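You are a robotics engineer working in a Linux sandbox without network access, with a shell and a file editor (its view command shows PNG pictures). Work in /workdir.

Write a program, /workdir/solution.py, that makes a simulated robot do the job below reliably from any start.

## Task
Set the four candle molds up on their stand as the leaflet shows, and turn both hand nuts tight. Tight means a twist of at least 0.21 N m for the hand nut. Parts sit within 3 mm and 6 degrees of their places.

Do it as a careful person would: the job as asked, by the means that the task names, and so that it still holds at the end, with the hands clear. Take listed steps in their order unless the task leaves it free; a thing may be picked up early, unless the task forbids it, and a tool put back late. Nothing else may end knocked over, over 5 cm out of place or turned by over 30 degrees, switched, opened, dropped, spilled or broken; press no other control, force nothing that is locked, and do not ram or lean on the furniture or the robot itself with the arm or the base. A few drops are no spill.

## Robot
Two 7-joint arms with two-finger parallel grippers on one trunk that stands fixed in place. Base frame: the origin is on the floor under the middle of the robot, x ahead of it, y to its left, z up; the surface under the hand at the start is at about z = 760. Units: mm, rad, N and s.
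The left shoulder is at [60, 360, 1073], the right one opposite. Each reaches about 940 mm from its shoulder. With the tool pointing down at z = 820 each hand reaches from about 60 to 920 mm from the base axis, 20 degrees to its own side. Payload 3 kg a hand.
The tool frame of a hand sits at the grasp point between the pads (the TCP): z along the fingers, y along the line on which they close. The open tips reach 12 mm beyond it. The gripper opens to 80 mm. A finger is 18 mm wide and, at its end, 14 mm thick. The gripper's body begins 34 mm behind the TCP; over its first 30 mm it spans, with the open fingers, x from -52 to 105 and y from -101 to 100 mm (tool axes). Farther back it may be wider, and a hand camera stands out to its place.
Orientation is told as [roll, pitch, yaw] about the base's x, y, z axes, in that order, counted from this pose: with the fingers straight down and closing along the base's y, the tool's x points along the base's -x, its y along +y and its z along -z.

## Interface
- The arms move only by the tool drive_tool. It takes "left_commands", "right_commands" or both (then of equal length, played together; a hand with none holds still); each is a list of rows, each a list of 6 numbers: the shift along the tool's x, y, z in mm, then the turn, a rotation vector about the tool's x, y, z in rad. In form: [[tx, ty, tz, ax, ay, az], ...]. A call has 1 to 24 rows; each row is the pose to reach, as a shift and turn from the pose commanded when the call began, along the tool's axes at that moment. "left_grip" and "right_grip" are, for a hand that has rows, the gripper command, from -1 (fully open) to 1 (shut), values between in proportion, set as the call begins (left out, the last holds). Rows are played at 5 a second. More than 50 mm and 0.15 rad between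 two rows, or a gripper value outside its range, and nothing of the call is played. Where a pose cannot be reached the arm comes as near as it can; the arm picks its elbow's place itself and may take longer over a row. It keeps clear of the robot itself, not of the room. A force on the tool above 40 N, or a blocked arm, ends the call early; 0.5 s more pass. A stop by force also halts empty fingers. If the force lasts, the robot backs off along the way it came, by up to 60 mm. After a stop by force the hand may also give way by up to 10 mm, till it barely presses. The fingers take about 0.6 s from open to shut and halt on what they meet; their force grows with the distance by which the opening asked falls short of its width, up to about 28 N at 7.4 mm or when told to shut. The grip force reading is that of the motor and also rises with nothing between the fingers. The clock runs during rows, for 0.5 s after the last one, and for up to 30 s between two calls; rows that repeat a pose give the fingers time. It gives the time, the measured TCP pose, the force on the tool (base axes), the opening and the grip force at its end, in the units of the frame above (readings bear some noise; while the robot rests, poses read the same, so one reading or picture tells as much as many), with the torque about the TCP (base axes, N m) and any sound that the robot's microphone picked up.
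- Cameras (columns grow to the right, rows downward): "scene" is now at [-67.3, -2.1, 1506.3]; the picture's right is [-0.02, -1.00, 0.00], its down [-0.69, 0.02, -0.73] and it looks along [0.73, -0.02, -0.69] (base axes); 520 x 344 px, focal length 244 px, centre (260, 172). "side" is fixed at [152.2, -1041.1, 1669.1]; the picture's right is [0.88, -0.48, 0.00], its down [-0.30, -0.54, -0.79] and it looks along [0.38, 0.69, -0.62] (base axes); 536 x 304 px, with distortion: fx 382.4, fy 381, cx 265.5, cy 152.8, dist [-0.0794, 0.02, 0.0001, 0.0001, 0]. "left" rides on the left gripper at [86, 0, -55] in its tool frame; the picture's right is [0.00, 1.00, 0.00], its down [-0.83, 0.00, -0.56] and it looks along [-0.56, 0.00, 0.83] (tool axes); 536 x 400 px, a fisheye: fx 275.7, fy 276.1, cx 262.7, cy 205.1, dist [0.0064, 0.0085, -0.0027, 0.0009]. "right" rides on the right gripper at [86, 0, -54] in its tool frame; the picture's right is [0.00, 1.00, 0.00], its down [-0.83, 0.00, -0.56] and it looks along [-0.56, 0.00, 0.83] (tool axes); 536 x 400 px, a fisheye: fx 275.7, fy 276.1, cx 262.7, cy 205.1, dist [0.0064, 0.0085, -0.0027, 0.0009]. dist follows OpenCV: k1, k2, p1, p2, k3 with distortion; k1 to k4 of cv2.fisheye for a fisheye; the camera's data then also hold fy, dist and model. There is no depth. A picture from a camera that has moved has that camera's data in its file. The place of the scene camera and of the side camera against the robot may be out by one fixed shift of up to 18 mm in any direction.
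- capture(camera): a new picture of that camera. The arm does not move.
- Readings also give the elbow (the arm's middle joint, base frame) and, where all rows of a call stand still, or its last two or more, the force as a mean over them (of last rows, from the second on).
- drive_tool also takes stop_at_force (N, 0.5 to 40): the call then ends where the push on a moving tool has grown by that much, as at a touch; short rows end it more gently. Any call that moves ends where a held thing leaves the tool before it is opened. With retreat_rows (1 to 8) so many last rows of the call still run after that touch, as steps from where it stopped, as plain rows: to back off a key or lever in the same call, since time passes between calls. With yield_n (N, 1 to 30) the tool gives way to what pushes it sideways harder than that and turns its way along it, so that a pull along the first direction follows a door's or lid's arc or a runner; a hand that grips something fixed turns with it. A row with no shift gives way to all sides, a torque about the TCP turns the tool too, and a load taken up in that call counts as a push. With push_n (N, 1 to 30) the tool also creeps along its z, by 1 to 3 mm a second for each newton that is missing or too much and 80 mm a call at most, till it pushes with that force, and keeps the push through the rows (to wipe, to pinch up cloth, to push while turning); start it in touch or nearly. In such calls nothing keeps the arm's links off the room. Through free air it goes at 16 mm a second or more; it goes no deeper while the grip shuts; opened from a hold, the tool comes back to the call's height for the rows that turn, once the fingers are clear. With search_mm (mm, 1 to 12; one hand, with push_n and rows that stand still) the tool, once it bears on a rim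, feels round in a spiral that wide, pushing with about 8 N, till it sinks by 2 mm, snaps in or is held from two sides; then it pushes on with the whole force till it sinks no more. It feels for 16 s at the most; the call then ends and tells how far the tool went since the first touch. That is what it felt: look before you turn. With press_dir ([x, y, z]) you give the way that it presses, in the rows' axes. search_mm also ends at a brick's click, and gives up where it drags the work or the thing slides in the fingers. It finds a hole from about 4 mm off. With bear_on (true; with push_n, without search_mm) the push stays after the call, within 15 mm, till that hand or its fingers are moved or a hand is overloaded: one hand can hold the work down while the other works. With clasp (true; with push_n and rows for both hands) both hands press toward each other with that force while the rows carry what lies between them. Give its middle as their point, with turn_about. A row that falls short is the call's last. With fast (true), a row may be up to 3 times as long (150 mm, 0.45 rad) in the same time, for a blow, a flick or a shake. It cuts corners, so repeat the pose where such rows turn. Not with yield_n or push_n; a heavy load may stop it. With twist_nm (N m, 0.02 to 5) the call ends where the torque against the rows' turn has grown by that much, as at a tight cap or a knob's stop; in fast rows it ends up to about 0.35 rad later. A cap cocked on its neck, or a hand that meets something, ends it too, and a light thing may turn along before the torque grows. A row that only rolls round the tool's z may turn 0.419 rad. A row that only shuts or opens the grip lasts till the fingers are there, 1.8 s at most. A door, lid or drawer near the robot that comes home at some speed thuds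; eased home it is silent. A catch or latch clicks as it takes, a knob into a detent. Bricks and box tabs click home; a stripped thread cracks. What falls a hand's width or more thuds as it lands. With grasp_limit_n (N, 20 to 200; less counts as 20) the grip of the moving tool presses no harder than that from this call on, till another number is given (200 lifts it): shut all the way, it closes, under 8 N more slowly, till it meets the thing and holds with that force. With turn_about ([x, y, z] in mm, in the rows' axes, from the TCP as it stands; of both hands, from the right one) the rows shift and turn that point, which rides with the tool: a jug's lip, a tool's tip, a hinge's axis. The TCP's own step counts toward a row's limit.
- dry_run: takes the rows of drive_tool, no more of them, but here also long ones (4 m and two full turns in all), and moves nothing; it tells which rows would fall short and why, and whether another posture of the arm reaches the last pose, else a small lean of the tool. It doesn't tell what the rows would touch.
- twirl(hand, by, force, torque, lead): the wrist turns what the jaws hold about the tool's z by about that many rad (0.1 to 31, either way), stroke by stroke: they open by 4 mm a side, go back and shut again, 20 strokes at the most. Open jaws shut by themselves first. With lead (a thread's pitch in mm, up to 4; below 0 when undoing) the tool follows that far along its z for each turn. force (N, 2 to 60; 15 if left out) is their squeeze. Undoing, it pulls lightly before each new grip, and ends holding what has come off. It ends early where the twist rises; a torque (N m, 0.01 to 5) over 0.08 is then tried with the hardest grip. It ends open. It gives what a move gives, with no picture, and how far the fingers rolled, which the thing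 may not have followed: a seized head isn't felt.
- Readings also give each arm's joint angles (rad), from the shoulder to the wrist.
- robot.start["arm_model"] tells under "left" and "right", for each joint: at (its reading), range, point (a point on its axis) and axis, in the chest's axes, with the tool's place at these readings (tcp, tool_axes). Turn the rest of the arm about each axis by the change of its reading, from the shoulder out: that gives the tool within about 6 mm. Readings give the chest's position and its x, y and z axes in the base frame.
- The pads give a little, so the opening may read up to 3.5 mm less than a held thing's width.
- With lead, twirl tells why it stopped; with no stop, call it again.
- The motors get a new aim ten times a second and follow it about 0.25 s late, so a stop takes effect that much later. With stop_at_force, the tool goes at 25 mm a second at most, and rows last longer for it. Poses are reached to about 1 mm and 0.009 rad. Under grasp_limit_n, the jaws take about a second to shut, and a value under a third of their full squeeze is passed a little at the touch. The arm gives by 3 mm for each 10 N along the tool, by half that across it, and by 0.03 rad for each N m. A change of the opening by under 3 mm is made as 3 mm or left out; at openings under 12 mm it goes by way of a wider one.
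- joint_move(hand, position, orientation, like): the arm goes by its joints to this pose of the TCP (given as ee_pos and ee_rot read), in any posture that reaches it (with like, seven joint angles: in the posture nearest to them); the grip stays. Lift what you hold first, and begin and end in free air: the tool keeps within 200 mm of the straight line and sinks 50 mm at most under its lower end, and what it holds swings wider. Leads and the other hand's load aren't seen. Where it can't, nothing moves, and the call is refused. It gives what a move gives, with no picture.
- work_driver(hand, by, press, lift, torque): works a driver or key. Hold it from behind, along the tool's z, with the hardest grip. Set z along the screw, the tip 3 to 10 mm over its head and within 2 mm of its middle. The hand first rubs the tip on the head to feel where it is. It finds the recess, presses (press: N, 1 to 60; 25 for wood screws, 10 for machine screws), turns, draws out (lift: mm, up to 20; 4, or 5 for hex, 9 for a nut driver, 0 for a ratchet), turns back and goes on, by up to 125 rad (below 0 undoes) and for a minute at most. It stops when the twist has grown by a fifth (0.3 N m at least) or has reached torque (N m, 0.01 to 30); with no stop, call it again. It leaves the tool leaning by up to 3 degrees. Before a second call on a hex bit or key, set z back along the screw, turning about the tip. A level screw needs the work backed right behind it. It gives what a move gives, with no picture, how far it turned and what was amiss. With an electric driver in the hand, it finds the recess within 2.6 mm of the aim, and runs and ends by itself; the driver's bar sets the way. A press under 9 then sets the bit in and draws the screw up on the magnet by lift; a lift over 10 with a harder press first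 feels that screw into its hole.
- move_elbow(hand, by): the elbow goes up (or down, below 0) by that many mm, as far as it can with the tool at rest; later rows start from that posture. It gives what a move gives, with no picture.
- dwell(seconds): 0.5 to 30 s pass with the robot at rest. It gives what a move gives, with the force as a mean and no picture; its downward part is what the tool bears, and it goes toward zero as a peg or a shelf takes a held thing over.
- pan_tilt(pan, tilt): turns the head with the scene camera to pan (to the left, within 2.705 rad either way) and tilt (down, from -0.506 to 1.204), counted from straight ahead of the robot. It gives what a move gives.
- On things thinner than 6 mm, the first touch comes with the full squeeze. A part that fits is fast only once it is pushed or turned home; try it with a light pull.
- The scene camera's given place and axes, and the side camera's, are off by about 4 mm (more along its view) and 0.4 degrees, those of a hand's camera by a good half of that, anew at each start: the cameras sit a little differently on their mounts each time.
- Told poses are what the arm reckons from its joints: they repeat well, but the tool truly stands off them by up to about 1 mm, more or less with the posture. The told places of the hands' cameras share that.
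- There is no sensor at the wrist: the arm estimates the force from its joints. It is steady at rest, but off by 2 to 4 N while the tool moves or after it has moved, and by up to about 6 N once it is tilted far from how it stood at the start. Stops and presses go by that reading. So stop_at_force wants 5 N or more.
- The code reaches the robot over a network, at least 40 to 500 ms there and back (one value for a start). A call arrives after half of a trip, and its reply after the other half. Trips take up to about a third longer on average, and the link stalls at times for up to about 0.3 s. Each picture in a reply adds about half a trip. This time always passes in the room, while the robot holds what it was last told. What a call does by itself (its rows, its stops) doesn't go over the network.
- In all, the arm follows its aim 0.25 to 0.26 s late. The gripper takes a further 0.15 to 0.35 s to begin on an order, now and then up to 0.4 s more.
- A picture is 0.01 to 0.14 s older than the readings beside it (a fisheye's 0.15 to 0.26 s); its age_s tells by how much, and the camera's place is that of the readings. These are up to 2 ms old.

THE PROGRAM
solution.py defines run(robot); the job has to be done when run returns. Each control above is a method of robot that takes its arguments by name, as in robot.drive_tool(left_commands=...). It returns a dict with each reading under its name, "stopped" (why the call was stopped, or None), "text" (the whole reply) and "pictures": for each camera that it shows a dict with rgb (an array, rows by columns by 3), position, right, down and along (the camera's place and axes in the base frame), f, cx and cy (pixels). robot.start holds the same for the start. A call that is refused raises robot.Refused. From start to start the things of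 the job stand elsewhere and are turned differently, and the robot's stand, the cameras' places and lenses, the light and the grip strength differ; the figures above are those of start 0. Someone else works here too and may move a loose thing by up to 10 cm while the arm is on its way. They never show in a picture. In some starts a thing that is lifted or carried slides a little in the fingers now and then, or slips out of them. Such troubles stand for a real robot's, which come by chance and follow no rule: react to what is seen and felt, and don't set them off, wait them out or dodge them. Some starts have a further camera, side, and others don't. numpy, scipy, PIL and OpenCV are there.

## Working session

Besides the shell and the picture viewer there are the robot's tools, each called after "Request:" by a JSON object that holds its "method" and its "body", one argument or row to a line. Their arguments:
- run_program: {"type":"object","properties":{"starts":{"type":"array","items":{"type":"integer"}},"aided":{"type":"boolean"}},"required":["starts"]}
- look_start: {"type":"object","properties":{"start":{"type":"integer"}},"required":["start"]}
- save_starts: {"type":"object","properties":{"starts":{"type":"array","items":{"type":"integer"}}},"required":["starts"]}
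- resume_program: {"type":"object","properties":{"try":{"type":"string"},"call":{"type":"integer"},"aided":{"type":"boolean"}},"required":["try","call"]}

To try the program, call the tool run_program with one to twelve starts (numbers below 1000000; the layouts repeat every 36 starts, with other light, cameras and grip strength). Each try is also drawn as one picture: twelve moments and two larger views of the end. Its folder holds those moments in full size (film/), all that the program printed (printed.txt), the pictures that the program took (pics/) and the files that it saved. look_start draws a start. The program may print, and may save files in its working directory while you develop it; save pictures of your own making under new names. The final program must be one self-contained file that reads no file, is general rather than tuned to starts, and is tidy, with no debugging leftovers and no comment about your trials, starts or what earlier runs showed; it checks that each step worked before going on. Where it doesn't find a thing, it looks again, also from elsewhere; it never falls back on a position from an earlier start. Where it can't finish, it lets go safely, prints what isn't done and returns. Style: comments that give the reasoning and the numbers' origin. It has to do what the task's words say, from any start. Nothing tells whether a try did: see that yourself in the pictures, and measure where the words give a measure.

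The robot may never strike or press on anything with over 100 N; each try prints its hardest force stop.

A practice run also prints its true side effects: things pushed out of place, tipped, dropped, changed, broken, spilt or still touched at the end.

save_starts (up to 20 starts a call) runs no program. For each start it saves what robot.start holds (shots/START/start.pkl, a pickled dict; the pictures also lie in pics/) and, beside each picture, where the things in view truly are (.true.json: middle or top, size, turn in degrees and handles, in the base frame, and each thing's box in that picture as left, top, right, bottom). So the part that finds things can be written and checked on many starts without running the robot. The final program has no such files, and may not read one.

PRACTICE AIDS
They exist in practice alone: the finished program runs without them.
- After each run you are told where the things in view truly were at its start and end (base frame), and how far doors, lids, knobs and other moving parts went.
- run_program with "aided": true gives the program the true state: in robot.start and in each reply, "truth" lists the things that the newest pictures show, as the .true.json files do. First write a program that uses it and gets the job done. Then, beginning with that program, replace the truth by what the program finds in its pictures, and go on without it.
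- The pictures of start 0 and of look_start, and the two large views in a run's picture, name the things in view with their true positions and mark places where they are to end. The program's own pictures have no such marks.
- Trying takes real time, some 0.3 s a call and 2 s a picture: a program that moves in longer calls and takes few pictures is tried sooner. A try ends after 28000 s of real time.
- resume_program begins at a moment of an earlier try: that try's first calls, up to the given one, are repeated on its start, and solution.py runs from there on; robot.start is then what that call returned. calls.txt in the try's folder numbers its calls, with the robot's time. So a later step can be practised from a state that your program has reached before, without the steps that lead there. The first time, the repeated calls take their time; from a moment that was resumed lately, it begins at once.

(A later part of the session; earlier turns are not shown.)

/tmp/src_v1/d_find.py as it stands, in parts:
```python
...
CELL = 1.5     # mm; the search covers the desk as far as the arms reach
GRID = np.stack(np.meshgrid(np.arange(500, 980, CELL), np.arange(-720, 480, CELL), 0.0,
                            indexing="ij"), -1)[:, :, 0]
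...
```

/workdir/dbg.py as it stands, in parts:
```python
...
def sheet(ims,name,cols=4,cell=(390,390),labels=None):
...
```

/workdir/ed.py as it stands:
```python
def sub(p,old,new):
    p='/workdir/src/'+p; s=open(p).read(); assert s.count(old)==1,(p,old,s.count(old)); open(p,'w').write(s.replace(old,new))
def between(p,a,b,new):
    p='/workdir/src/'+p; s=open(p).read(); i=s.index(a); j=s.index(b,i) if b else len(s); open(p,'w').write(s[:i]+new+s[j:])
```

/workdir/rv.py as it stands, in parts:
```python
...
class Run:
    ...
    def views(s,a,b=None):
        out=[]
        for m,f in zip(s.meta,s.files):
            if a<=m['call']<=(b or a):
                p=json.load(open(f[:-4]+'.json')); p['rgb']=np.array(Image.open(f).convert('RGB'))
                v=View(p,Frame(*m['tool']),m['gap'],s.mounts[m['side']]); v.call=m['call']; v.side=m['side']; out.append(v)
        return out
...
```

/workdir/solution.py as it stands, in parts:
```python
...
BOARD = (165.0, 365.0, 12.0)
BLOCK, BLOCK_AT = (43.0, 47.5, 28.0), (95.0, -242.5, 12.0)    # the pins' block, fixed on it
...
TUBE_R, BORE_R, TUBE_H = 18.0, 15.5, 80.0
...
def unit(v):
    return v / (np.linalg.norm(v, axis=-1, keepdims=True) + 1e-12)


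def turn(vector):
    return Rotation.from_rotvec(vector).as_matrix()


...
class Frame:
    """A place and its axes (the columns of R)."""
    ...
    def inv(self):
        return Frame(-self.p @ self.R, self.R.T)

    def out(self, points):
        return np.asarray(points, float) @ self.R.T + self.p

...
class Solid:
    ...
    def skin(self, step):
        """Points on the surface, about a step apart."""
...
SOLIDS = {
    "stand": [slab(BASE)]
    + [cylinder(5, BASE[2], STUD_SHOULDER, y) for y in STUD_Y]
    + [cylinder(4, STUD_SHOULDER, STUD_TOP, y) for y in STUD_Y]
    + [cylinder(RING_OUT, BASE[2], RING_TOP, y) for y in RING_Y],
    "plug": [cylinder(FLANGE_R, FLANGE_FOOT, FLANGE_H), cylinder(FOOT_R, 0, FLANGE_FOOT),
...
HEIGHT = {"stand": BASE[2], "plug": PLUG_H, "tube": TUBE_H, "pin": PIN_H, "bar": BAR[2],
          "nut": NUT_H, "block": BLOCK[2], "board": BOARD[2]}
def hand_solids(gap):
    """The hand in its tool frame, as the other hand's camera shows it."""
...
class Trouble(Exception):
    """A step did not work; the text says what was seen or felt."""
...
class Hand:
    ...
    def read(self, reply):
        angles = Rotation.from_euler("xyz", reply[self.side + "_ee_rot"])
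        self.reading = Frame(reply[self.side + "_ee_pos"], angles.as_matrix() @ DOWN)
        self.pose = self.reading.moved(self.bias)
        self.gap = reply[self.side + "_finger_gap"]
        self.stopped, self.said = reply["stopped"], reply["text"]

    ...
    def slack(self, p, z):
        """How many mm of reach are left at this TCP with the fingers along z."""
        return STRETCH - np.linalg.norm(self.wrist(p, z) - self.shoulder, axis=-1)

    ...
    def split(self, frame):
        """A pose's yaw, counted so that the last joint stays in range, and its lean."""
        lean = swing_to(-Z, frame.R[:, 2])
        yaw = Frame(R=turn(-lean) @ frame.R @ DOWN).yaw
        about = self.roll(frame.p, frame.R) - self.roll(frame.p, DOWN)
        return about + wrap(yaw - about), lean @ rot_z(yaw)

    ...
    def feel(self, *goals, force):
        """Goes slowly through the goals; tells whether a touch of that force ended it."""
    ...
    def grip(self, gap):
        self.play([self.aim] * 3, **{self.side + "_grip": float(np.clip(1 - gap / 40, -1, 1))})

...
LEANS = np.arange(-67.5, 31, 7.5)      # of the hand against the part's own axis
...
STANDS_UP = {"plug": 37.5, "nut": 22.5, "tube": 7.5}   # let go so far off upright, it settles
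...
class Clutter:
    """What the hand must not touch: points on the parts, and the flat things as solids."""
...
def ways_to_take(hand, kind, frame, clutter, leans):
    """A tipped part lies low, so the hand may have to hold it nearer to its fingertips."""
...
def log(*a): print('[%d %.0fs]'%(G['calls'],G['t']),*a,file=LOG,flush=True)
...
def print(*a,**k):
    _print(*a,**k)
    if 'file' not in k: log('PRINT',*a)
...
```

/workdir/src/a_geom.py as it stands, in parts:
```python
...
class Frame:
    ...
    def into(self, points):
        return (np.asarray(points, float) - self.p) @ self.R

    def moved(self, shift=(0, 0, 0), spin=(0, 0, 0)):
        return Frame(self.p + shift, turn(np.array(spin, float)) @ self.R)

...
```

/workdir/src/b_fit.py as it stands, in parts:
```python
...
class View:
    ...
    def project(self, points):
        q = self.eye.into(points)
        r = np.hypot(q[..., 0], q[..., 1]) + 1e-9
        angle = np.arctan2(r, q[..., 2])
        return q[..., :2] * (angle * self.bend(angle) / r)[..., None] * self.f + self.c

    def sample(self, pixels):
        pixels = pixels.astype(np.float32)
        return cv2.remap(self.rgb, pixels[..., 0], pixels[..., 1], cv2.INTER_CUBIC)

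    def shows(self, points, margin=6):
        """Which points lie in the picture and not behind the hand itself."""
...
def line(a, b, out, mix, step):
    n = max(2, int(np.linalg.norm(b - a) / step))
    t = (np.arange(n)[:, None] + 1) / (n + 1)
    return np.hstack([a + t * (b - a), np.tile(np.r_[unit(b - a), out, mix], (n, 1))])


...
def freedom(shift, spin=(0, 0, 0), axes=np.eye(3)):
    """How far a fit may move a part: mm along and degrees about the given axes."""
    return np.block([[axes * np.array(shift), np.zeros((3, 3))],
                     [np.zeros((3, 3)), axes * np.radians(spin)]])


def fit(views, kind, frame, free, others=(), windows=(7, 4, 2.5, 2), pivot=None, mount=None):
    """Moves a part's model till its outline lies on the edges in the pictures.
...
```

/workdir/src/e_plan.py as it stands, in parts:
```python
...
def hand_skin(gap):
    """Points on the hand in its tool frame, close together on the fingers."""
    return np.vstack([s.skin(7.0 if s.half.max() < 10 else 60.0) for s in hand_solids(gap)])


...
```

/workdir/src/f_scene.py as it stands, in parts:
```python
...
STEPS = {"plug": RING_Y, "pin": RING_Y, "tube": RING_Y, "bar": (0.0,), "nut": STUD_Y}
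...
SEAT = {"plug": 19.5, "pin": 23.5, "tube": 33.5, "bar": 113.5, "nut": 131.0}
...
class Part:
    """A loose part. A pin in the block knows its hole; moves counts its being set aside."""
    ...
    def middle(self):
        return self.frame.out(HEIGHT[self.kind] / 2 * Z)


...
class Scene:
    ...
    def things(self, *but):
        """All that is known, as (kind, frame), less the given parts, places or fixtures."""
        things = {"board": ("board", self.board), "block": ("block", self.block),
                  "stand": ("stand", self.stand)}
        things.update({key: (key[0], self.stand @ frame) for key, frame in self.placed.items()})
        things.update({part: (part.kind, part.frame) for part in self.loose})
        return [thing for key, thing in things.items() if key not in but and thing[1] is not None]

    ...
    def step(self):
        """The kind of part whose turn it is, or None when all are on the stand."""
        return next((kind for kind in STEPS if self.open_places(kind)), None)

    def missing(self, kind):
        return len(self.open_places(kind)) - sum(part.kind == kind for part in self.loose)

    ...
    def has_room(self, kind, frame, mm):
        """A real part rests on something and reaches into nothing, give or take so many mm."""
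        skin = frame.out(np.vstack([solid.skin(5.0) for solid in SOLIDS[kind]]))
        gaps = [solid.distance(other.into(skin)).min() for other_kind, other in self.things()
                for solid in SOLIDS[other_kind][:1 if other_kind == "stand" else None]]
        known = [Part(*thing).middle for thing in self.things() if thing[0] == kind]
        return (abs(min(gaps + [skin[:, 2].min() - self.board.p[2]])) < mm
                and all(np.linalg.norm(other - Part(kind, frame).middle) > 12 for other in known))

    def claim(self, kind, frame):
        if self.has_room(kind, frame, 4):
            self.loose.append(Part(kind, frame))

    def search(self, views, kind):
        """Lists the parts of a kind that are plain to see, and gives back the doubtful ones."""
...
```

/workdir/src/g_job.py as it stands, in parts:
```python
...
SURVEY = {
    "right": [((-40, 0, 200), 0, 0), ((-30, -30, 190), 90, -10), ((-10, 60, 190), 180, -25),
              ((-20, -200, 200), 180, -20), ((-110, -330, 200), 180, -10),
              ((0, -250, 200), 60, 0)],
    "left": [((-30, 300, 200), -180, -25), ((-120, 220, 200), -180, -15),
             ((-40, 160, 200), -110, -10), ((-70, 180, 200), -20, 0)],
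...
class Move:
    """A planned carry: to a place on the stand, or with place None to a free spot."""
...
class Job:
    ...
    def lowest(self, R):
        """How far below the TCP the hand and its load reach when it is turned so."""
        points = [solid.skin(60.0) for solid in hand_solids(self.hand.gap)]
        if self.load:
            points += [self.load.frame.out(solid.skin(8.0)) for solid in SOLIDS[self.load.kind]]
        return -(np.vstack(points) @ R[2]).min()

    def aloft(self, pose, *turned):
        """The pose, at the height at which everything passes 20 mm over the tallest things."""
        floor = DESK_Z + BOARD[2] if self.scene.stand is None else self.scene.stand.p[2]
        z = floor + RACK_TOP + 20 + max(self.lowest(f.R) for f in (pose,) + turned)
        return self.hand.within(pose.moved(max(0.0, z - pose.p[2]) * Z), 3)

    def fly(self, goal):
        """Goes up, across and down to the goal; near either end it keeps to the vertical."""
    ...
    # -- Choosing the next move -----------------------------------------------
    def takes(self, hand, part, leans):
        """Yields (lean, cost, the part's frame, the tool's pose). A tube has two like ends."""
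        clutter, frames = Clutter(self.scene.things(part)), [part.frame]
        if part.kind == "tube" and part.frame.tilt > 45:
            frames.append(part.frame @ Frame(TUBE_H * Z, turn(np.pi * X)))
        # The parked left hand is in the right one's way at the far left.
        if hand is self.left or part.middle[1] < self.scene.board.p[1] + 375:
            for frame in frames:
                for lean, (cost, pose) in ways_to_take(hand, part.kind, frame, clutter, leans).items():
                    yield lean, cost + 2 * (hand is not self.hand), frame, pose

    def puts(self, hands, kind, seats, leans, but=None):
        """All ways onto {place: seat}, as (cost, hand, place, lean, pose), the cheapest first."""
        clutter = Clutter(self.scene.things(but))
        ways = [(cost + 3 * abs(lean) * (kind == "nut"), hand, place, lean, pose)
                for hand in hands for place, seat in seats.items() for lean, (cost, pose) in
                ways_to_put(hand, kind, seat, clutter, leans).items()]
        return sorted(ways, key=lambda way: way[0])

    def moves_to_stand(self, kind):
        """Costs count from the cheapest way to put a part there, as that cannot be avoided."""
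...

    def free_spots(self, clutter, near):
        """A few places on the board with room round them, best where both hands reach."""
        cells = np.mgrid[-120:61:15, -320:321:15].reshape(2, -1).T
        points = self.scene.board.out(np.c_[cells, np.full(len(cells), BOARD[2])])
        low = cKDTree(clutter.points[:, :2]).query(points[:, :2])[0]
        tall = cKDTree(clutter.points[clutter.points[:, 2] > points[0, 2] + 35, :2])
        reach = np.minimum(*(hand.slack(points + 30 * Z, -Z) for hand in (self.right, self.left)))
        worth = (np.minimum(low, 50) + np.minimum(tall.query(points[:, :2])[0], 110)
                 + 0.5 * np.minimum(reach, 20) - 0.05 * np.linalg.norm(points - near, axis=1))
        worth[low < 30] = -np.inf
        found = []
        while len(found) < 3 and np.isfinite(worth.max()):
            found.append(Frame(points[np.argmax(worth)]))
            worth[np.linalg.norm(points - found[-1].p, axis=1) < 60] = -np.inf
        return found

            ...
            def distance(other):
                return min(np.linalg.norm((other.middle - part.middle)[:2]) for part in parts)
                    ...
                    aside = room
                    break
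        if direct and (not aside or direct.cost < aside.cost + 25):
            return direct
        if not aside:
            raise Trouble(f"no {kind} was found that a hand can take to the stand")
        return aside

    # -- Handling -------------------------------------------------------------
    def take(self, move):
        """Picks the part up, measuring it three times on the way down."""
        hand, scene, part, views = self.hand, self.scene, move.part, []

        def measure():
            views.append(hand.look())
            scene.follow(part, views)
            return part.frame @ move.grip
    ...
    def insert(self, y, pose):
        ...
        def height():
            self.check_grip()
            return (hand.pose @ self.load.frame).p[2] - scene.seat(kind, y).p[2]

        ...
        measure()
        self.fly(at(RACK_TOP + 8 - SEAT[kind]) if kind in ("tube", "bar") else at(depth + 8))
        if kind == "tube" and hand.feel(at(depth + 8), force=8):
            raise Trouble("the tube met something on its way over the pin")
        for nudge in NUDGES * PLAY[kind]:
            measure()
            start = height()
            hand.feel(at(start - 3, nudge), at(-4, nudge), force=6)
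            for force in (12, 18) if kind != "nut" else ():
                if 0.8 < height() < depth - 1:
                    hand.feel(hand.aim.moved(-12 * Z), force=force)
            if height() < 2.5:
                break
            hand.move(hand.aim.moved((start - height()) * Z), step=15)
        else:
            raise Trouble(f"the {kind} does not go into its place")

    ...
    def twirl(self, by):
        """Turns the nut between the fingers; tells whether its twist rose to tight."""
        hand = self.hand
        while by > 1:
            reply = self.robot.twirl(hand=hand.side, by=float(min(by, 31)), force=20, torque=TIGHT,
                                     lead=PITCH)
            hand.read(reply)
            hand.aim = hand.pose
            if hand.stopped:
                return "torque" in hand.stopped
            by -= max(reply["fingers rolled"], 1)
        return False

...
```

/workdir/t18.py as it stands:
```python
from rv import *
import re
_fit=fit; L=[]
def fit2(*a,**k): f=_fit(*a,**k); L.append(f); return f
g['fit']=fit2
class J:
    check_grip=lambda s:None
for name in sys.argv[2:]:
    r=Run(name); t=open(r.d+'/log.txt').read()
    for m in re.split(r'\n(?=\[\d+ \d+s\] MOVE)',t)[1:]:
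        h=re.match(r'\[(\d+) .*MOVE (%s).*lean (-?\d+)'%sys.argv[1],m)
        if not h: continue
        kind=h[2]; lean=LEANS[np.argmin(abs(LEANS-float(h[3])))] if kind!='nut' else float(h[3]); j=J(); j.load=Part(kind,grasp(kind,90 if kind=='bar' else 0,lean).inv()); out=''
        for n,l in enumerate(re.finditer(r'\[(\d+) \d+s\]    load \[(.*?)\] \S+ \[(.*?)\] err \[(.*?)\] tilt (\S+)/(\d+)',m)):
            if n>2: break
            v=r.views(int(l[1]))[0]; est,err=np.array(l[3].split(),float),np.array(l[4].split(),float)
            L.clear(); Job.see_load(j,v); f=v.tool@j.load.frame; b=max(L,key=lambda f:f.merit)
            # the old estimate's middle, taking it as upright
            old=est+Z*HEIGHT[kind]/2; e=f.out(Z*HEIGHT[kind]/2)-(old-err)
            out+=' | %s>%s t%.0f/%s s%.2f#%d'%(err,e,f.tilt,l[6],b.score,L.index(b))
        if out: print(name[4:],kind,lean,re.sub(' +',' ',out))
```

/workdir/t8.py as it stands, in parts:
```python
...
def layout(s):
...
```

```bash
cd /workdir && python3 - <<'E'
from ed import *
p='g_job.py'
between(p,"        # Between the pads a part can only","        found = max(fits",'''        # Between the pads a part can only slide, mostly downward, and turn about the closing line.
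        spin = 1.0 if kind == "bar" else 0.1
        firm = freedom((0.4, 0.4, 0.4), (0.1, 0.15, spin), view.tool.R)
        slid = freedom((1.5, 0.3, 1.5), (0.1, 2.0, spin), view.tool.R)
        fits = [fit([view], kind, start.moved(-down * Z), free, pivot=held.into(3.5 * Z)[2])
                for down, free in [(0, firm)] + [(down, slid) for down in (0, 3, 6, 10)]]
        fits[0].merit += 0.07 * fits[0].count      # in doubt it has not slid
''')
E
python3 t18.py 'tube' 014_start0 014_start17 014_start32 013;  python3 t18.py 'plug|bar|nut' 014_start10 014_start17 014_start32
```

```text
start0 tube -30.0  | [-0.1 0.5 1.1]>[-0.3 0.5 0.9] t0/1 s0.69#0 | [ 0.4 -0.1 2. ]>[ 0.3 -0.3 1.8] t0/0 s0.86#0
start0 tube -15.0  | [ 0.2 -0.2 1.8]>[-0.8 -0.8 1.1] t0/1 s0.61#0 | [ 0.4 -0.2 1.8]>[0. 0. 1.1] t1/0 s0.66#0
start0 tube -30.0  | [-0.9 0.1 2.2]>[-1.3 -0.3 1.9] t0/1 s0.82#0 | [0.5 0.3 6. ]>[0.8 0.5 2.2] t1/1 s0.77#2 | [-0.6 0.2 5.7]>[-0.4 0.8 2.3] t1/1 s0.70#0
start0 tube -15.0  | [-0.4 0.4 2.2]>[-0.1 -0.1 2.2] t0/0 s0.76#0 | [0.8 0.1 2. ]>[0.6 0.2 1.8] t1/1 s0.70#0
start17 tube -45.0  | [-1.4 1.8 0.7]>[ 1.5 -1.7 0.8] t0/0 s0.73#0 | [-2.1 3.7 0.7]>[ 0.6 -2.5 0.8] t3/3 s0.74#0 | [-2. 3.2 0.9]>[ 0.2 -0.3 1.3] t7/6 s0.77#0
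start17 tube -22.5  | [ 0. -0.4 1.7]>[ 0.3 -0.4 1.3] t0/1 s0.83#0 | [ 0.1 -1.2 1.9]>[ 0.1 -1.4 1.7] t0/0 s0.90#0
start17 tube -45.0  | [ 0. -0.6 0.5]>[ 1. -0.7 0.5] t1/1 s0.84#1 | [-0.1 -0.8 1.6]>[ 0.3 -0.7 1.2] t0/0 s0.82#0
start17 tube -30.0  | [-0.2 -0.8 1.1]>[-0.2 -0.1 1.5] t0/1 s0.78#0 | [ 0.4 -0.1 1.1]>[ 0.3 -0.1 1.5] t1/0 s0.82#0
start17 tube -22.5  | [0.3 0. 1.6]>[0.1 0.1 1.3] t0/0 s0.91#0 | [-0. 0.2 1.5]>[0.1 0.4 1.3] t0/1 s0.89#0
start32 tube -45.0  | [-1.7 -0.1 1.5]>[-1.3 -0.6 2.5] t0/0 s0.77#0 | [-2.8 -0.5 2.1]>[-2.4 -0.7 2.3] t0/0 s0.83#0
start32 tube -15.0  | [-0.6 0.2 2.4]>[-0.1 0.2 2.5] t0/0 s0.81#0 | [-1.1 -0. 2.7]>[-1.2 0.1 2.6] t0/0 s0.75#0
start32 tube -45.0  | [-2.2 -1.5 1.4]>[-1.9 -1.4 1.9] t0/1 s0.79#0 | [-2.6 -1.2 1.8]>[-2.5 -1.3 1.9] t0/1 s0.79#0
start32 tube -22.5  | [ 0.1 -0.5 4. ]>[ 0.2 -0.6 3.2] t0/0 s0.85#0 | [ 0.2 -0.4 4. ]>[ 0. -0.7 3.4] t0/1 s0.84#0
 tube -22.5  | [ 0.4 -1.4 2.3]>[ 0.8 -1.2 2.5] t0/0 s0.91#0 | [-0.4 -0.5 2.2]>[-0.4 -0.5 2.3] t0/0 s0.94#0
 tube -45.0  | [-1.1 -1.2 1.8]>[-1.5 -1.1 1.3] t0/1 s0.86#0 | [-1.5 -0.3 2.6]>[-0.9 -0.2 1.9] t0/1 s0.82#0
 tube -37.5  | [-1.1 -0.7 2.7]>[-1.2 -0.4 2.4] t0/1 s0.70#0 | [-1.1 -1.3 2.6]>[-1.1 -1. 2.2] t0/0 s0.69#0
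 tube -15.0  | [-0.8 -0.8 2.5]>[-0.7 -1.3 2.4] t0/0 s0.79#0 | [-0.5 -0.9 3. ]>[-0.6 -0.9 2.6] t0/0 s0.78#0
start10 plug 0.0  | [-0.8 0.2 1.3]>[-0.7 0.1 1.4] t0/0 s0.99#0 | [-1.1 0.2 1.2]>[-1. 0.3 1.2] t0/0 s0.88#0
start10 plug 0.0  | [-0.9 0.1 2.3]>[-1.1 -0.1 2.5] t1/1 s0.93#0 | [-0.7 0.3 1.6]>[-0.7 0.3 1.7] t1/0 s0.94#0
start10 plug -15.0  | [-1.2 -0.8 4.1]>[-0.7 -0.5 2.9] t2/3 s0.83#1 | [-1. -0.8 3.6]>[-0.9 -0.3 3.1] t2/2 s0.82#0 | [-0.6 -0.1 3.1]>[-0.6 -0. 2.7] t5/6 s0.87#1
start10 plug -7.5  | [-0.6 -0.9 2.3]>[-0.7 -1. 2.3] t0/0 s0.91#0 | [0. 0. 2.5]>[-0.1 -0.1 2.5] t0/0 s0.86#0
start17 plug -7.5  | [-0.6 -1.3 1.6]>[-0.4 -1.1 1.7] t0/0 s0.99#0 | [-0.9 -0. 1.1]>[-0.7 -0.5 1.7] t0/0 s0.85#0
start17 plug -22.5  | [ 0.2 -0.3 0.8]>[ 0. -0.4 0.8] t1/1 s0.98#0 | [-0.2 -1.3 0.2]>[-0.1 -0.9 0.7] t0/0 s0.86#0
start17 plug -22.5  | [-0.3 -0.1 1.2]>[-0.4 0.1 1.2] t0/0 s1.00#0 | [-0. -1.1 0.7]>[ 1.5 -0.7 2.2] t1/0 s0.90#1
start17 plug -22.5  | [-0.5 -0.5 0.4]>[-0.3 -0.4 0.4] t1/1 s0.96#1 | [-0.5 0. 0.4]>[ 0.7 -0.6 1.5] t2/1 s0.94#1
start17 bar 7.5  | [-1. -0.1 1.6]>[-0.9 -0.4 1.7] t0/0 s0.81#0 | [-1.3 0.6 0.7]>[-1.3 0.4 0.7] t1/0 s0.83#0
start17 nut -0.0  | [-0.2 -0.2 1.4]>[0. 0. 1.2] t0/0 s0.87#0 | [-0.3 0.7 1.2]>[-0.2 0.8 1.1] t0/0 s1.00#0
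start17 nut -0.0  | [ 0.5 -0.9 0.4]>[ 0.3 -0.6 0.7] t0/0 s0.96#0 | [ 1.3 -1.4 0.5]>[ 1.3 -1.1 0.7] t0/0 s1.00#0
start32 plug 0.0  | [-1.8 -0.1 2.7]>[-1.3 0.3 2.3] t0/0 s0.92#0 | [-1.1 -0.2 3. ]>[-0.9 -0. 2.8] t0/0 s0.97#0
start32 plug -7.5  | [-2. -0.5 3.2]>[-1.7 -0.3 2.8] t0/0 s0.91#0 | [-1.9 -0.8 3.5]>[-1.3 -0.1 2.9] t0/0 s0.82#0
start32 plug -15.0  | [-1.9 -0.4 3.4]>[-1.8 -0.4 3.5] t0/1 s0.94#0 | [-2. -0.1 2.5]>[-1.8 -0.3 2.9] t0/0 s0.90#0
start32 plug -22.5  | [-0.2 -1. 4.1]>[-0.6 -1. 3.8] t0/0 s0.81#0 | [-1.1 -1.5 3.6]>[-1. -1.5 3.7] t0/1 s0.85#0
start32 bar 0.0  | [-1.1 -1. 2.3]>[-1.1 -1.1 2.3] t0/0 s0.52#0 | [-1.2 0.4 2.3]>[-1.2 0.4 2.4] t0/0 s0.78#0
start32 nut -0.0  | [-1.1 0.4 2.5]>[-0.9 0.5 2.4] t0/1 s1.00#0 | [-1. 0.3 2.5]>[-0.9 0.4 2.4] t0/1 s0.96#0
start32 nut -4.0  | [-1.1 0.9 1. ]>[-0.6 0.5 1.5] t1/0 s0.98#0 | [-2.3 1.4 1.6]>[-1.8 0.9 2.1] t1/0 s1.00#0 | [-2.3 1. 0.9]>[-1.9 0.6 1.3] t0/1 s1.00#0
```

```bash
cd /workdir && for d in runs/014*; do echo $d $(stat -c %y $d/solution.py | cut -c12-19) $(stat -c %y $d/log.txt | cut -c12-19) $(tail -1 $d/calls.txt) $(ls $d/pics | grep -c png); done; df -h /workdir | tail -1; du -sh runs; python3 - <<'E'
from ed import *
p='g_job.py'
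between(p,"    def takes(self","    def puts(self",'''    def takes(self, hand, part, leans, without=()):
        """Yields (lean, cost, the part's frame, the tool's pose). A tube has two like ends."""
        clutter, frames = Clutter(self.scene.things(part, *without)), [part.frame]
        if part.kind == "tube" and part.frame.tilt > 45:
            frames.append(part.frame @ Frame(TUBE_H * Z, turn(np.pi * X)))
        for frame in frames:
            for lean, (cost, pose) in ways_to_take(hand, part.kind, frame, clutter, leans).items():
                yield lean, cost + 2 * (hand is not self.hand), frame, pose

''')
between(p,"    def free_spots(self","    # -- Handling",'''    def free_spots(self, clutter, near, shun=np.zeros((0, 3))):
        """A few places on the board with room round them, best where both hands reach."""
        cells = np.mgrid[-120:61:15, -320:321:15].reshape(2, -1).T
        points = self.scene.board.out(np.c_[cells, np.full(len(cells), BOARD[2])])
        taken = np.vstack([clutter.points, shun])
        low = cKDTree(taken[:, :2]).query(points[:, :2])[0]
        tall = cKDTree(taken[taken[:, 2] > points[0, 2] + 35, :2]).query(points[:, :2])[0]
        reach = np.minimum(*(hand.slack(points + 30 * Z, -Z) for hand in (self.right, self.left)))
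        worth = (np.minimum(low, 50) + np.minimum(tall, 110) + 0.5 * np.minimum(reach, 20)
                 - 0.05 * np.linalg.norm(points - near, axis=1))
        worth[low < 30] = -np.inf
        found = []
        while len(found) < 3 and np.isfinite(worth.max()):
            found.append(Frame(points[np.argmax(worth)]))
            worth[np.linalg.norm(points - found[-1].p, axis=1) < 60] = -np.inf
        return found

    def moves_aside(self, part, *shun):
        """Moves that stand a part up at a free spot; a low one may be let go leaning."""
        if part.kind not in STANDS_UP or part.moves > 2:
            return []
        spots = dict(enumerate(self.free_spots(Clutter(self.scene.things()), part.middle, *shun)))
        moves = []
        for hand in (self.right, self.left):
            takes = list(self.takes(hand, part, LEANS))
            puts = self.puts([hand], part.kind, spots, LEANS, part) if takes else []
            moves += [Move(cost + put_cost + 0.5 * abs(lean - put_lean) + 15 * part.moves,
                           hand, part, frame, take, put)
                      for lean, cost, frame, take in takes for put_cost, _, _, put_lean, put in puts
                      if abs(lean - put_lean) <= STANDS_UP[part.kind]]
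        return moves

    def moves_to_make_room(self, parts):
        """Moves that take a tube away from where a hand would be to pick one of these parts."""
        scene = self.scene
        tubes = [other for other in scene.loose if other.kind == "tube" and other not in parts]
        wishes = [(cost, hand, pose) for hand in (self.right, self.left) for part in parts
                  for _, cost, _, pose in self.takes(hand, part, LEANS, tubes)]
        if not wishes or not tubes:
            return []
        _, hand, pose = min(wishes, key=lambda wish: wish[0])
        wrist = hand.wrist(pose.p, pose.R[:, 2])
        arm = wrist + np.arange(0, 200, 20)[:, None] * unit(hand.shoulder - wrist)
        shun = np.vstack([pose.out(hand_skin(50)), arm - 65 * Z])
        shun = shun[shun[:, 2] < scene.stand.p[2] + TUBE_H + 25]
        near = cKDTree(shun[:, :2])
        return [move for tube in tubes if near.query(tube.middle[:2])[0] < TUBE_R + 30
                for move in self.moves_aside(tube, shun)]

    def next_move(self, kind):
        """The cheapest carry to the stand, or else one that makes such a carry possible."""
        def cheapest(moves):
            return min(moves, key=lambda move: move.cost, default=None)

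        direct = cheapest(self.moves_to_stand(kind))
        if direct and direct.cost < 30:
            return direct
        parts = [part for part in self.scene.loose if part.kind == kind]
        moves = [move for part in parts for move in self.moves_aside(part)]
        if not moves or cheapest(moves).cost > 35:
            moves += self.moves_to_make_room(parts)
        aside = cheapest(moves)
        if direct and (not aside or direct.cost < aside.cost + 25):
            return direct
        if not aside:
            raise Trouble(f"no {kind} was found that a hand can take to the stand")
        return aside

''')
sub(p,'''            for force in (12, 18) if kind != "nut" else ():
                if 0.8 < height() < depth - 1:
                    hand.feel(hand.aim.moved(-12 * Z), force=force)
            if height() < 2.5:
                break
''','''            for force in (12, 18):      # past the rim, but wedged
                if 0.8 < height() < depth - 0.5:
                    hand.feel(hand.aim.moved(-12 * Z), force=force)
            if height() < 0.4 * depth:
                break
''')
sub(p,'''        hand = self.hand
        self.fly(self.aloft(hand.aim))
        if self.load and hand.gap > 5:''','''        hand = self.hand
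        try:
            self.fly(self.aloft(hand.aim))
        except Trouble:      # the way straight up is barred: rise toward the shoulder
            hand.move(self.aloft(hand.aim.moved(80 * unit(hand.shoulder - hand.aim.p))))
        if self.load and hand.gap > 5:''')
sub(p,'''        points = [solid.skin(60.0) for solid in hand_solids(self.hand.gap)]
''','''        points = [hand_skin(self.hand.gap)]
''')
p='f_scene.py'
between(p,"        gaps = [solid.distance","    def claim",'''        gaps = [(solid.distance(other.into(skin)).min(), other_kind == "stand" and solid.rounded)
                for other_kind, other in self.things() for solid in SOLIDS[other_kind]]
        gaps.append((skin[:, 2].min() - self.board.p[2], False))
        known = [Part(*thing).middle for thing in self.things() if thing[0] == kind]
        return (min(gaps)[0] < mm and all(gap > -mm or hollow for gap, hollow in gaps)
                and all(np.linalg.norm(other - Part(kind, frame).middle) > 12 for other in known))

''')
E
cat > t19.py <<'E'
# replays the searches of a run's surveys
from rv import *
import re
for name in sys.argv[1:]:
    r=Run(name); t=open(r.d+'/log.txt').read(); prev=0
    for l in re.finditer(r'\[(\d+) \d+s\] (PRINT Look|SURVEY|MOVE| inspect)',t):
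        c=int(l[1])
        if l[2]=='PRINT Look': prev=c
        if l[2] not in('SURVEY',): continue
        V=r.views(prev+1,c); n=[i for i,v in enumerate(V) if v.side=='left']; V=[v for v in V[:n[3]+1] if v.gap>75]
        sc=r.scene(min(k for k in r.states if k>=c)); was=sc.loose; sc.loose=[]; t0=time.time()
        D={k:sc.search(V,k) for k in("pin","tube","bar","plug","nut")}
        print(name,c,len(V),'%.0fs'%(time.time()-t0),{k:sc.missing(k) for k in STEPS if sc.missing(k)},'doubt',' '.join('%s(%d,%d,%d|%d)%.2f'%(k,*Part(k,f.frame).middle,f.frame.tilt,f.score) for k in D for f in D[k] if sc.missing(k)))
E
python3 t19.py 014_start17 014_start32 014_start3/; cat > t20.py <<'E'
from rv import *
import t8
def sim(j):
    sc=j.scene; out=''; j.right.fence=sc.board.p[1]+375
    for n in range(30):
        kind=sc.step()
        if not kind: break
        try: m=j.next_move(kind)
        except Trouble as e: out+=' FAIL '+str(e); break
        j.hand=m.hand; lean=np.degrees(np.arctan2(-m.grip.R[2,0],-m.grip.R[2,2]))
        if m.place is None:
            m.part.frame=Frame((*(m.put@m.grip.inv()).out(Z*HEIGHT[m.part.kind]/2)[:2],sc.stand.p[2])); m.part.moves+=1; out+=' [%s %s%.0f/%.0f>%d,%d]'%(m.part.kind,m.hand.side[0],m.cost,lean,*m.part.frame.p[:2])
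        else:
            sc.loose.remove(m.part); sc.placed[kind,m.place]=Frame((0,m.place,SEAT[kind]))
            if m.cost>15 or lean<-40 or lean>10 or kind=='nut' and abs(lean)>1: out+=' %s:%s%.0f/%.0f'%(kind[:2],m.hand.side[0],m.cost,lean)
    return out
for a in sys.argv[1:]:
    j=Job(t8.Rob); t0=time.time()
    if '_' in a: j.scene=Run(a.split(':')[0]).scene(int(a.split(':')[1]))
    else:
        th,off=t8.layout(int(a)); sc=j.scene
        for k,f in th:
            f=Frame(f.p,f.R)
            if k in('board','stand'): setattr(sc,k,f)
            else: sc.loose.append(Part(k,f))
        sc.block=sc.board@Frame(BLOCK_AT)
    print(a,sim(j),'%.0fs'%(time.time()-t0),flush=True)
E
python3 t20.py 014_start33:82 014_start10:180
```

```text
runs/014_start0 22:45:04 23:24:58 424 1212.0 s drive_tool 132
runs/014_start10 22:44:33 22:55:23 197 406.8 s drive_tool 68
runs/014_start17 22:44:58 23:35:34 654 1686.7 s drive_tool 211
runs/014_start3 22:44:33 22:57:49 269 695.8 s drive_tool 104
runs/014_start32 22:44:33 23:27:53 452 1344.4 s drive_tool 143
runs/014_start33 22:44:33 23:06:47 437 993.1 s drive_tool 145
/dev/vda        252G  2.3G   79G   3% /
799M	runs
014_start17 45 11 27s {'plug': 1, 'nut': 1} doubt plug(847,315,780|30)0.87 nut(685,-435,773|50)0.94 nut(697,-17,785|98)0.59 nut(698,-112,777|25)0.58 nut(630,-105,781|25)0.51 nut(702,25,783|72)0.50
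014_start17 164 11 36s {'plug': 1, 'nut': 2} doubt plug(847,315,780|30)0.89 plug(735,453,784|88)0.42 nut(685,-435,773|49)0.88 nut(696,24,782|120)0.64 nut(698,-103,776|14)0.63 nut(698,-145,783|88)0.59 nut(695,-16,778|28)0.52 nut(639,-102,780|24)0.46
014_start17 414 11 28s {'nut': 2} doubt nut(685,-435,773|48)0.85 nut(696,24,782|97)0.65 nut(701,-104,782|71)0.60 nut(696,-18,783|30)0.52 nut(698,-144,775|36)0.51 nut(639,-104,785|21)0.49
014_start17 561 11 17s {'nut': 1} doubt nut(685,-436,773|47)0.86 nut(701,-432,781|96)0.51 nut(906,-238,773|63)0.44
014_start32 38 11 24s {'nut': 1} doubt nut(703,-486,776|43)0.84 nut(696,-195,784|91)0.59 nut(696,-25,784|94)0.58 nut(697,-66,777|10)0.52 nut(698,-153,785|80)0.52
014_start32 340 11 19s {'nut': 1} doubt nut(705,-487,774|31)0.93 nut(907,-165,774|74)0.60 nut(904,65,774|0)0.48 nut(897,-310,772|54)0.45 nut(680,-159,775|60)0.43
014_start33:82  [tube l1/-7>620,43] [tube l2/-7>619,118] [tube l5/-22>725,-61] [plug l25/-45>740,73] tu:r6/-45 [tube l6/-22>649,133] nu:r1/-6 48s
014_start10:180  tu:r9/-45 [tube l4/-7>694,9] 15sTraceback (most recent call last):
  File "/workdir/t19.py", line 5, in <module>
    r=Run(name); t=open(r.d+'/log.txt').read(); prev=0
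  File "/workdir/rv.py", line 14, in __init__
    s.d=glob.glob('/workdir/runs/%s*'%name)[0]; st=pickle.load(open(s.d+'/state.pkl','rb')); s.states=st['states'] or {}
                                                               ~~~~^^^^^^^^^^^^^^^^^^^^^^^
NotADirectoryError: [Errno 20] Not a directory: '/workdir/runs/014_start3/state.pkl/state.pkl'
```

```bash
cd /workdir && sed -i "s|s.d=glob.glob('/workdir/runs/%s\*'%name)\[0\]|s.d=sorted(glob.glob('/workdir/runs/%s*'%name))[0]|" rv.py && cat > t21.py <<'E'
from rv import *
def ortho(views,z):
    points=GRID+z*Z; total,weights=0,0
    for view in views:
        coarse=points[2::4,2::4]; seen=view.shows(coarse.reshape(-1,3)).reshape(coarse.shape[:2])
        w=cv2.resize(seen*(200/np.linalg.norm(coarse-view.eye.p,axis=-1))**3,points.shape[1::-1])[...,None]
        total+=w*np.log(np.maximum(view.sample(view.project(points)),0)+12); weights+=w
    return total/(weights+1e-6)
ims=[]
for name,a,b,nuts in(('014_start17',101,128,[(610,-110),(685,-435)]),('014_start0',0,28,[(615,-369),(689,-523)])):
    r=Run(name); V=r.views(a,b); sc=r.scene(170); L=ortho(V,sc.stand.p[2]+9)
    ims.append(np.clip((np.exp(L)-12)*1.5,0,255).astype(np.uint8)[::-1,::-1].copy())
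    for x,y in nuts+[(696,24),(698,-103),(760,-400),(560,-200)]:
        i,j=int((x-500)/CELL),int((y+720)/CELL); print(name,x,y,np.exp(L[i-5:i+5,j-5:j+5].mean((0,1)))-12)
sheet(ims,'v/a.png',1,(1200,480))
E
python3 t21.py
```

```text
014_start17 610 -110 [47.5 46.4 45.8]
014_start17 685 -435 [44.6 40.7 38.7]
014_start17 696 24 [75.2 65.8 54.5]
014_start17 698 -103 [56.  53.2 50.2]
014_start17 760 -400 [ 80.2  96.3 116.1]
014_start17 560 -200 [131.2 118.5 106. ]
014_start0 615 -369 [51.6 48.  46.3]
014_start0 689 -523 [49.1 44.3 41.9]
014_start0 696 24 [64.2 46.4 46.6]
014_start0 698 -103 [75.5 64.3 51.7]
014_start0 760 -400 [ 84.2  96.5 113. ]
014_start0 560 -200 [97.3 77.3 65.8]
```

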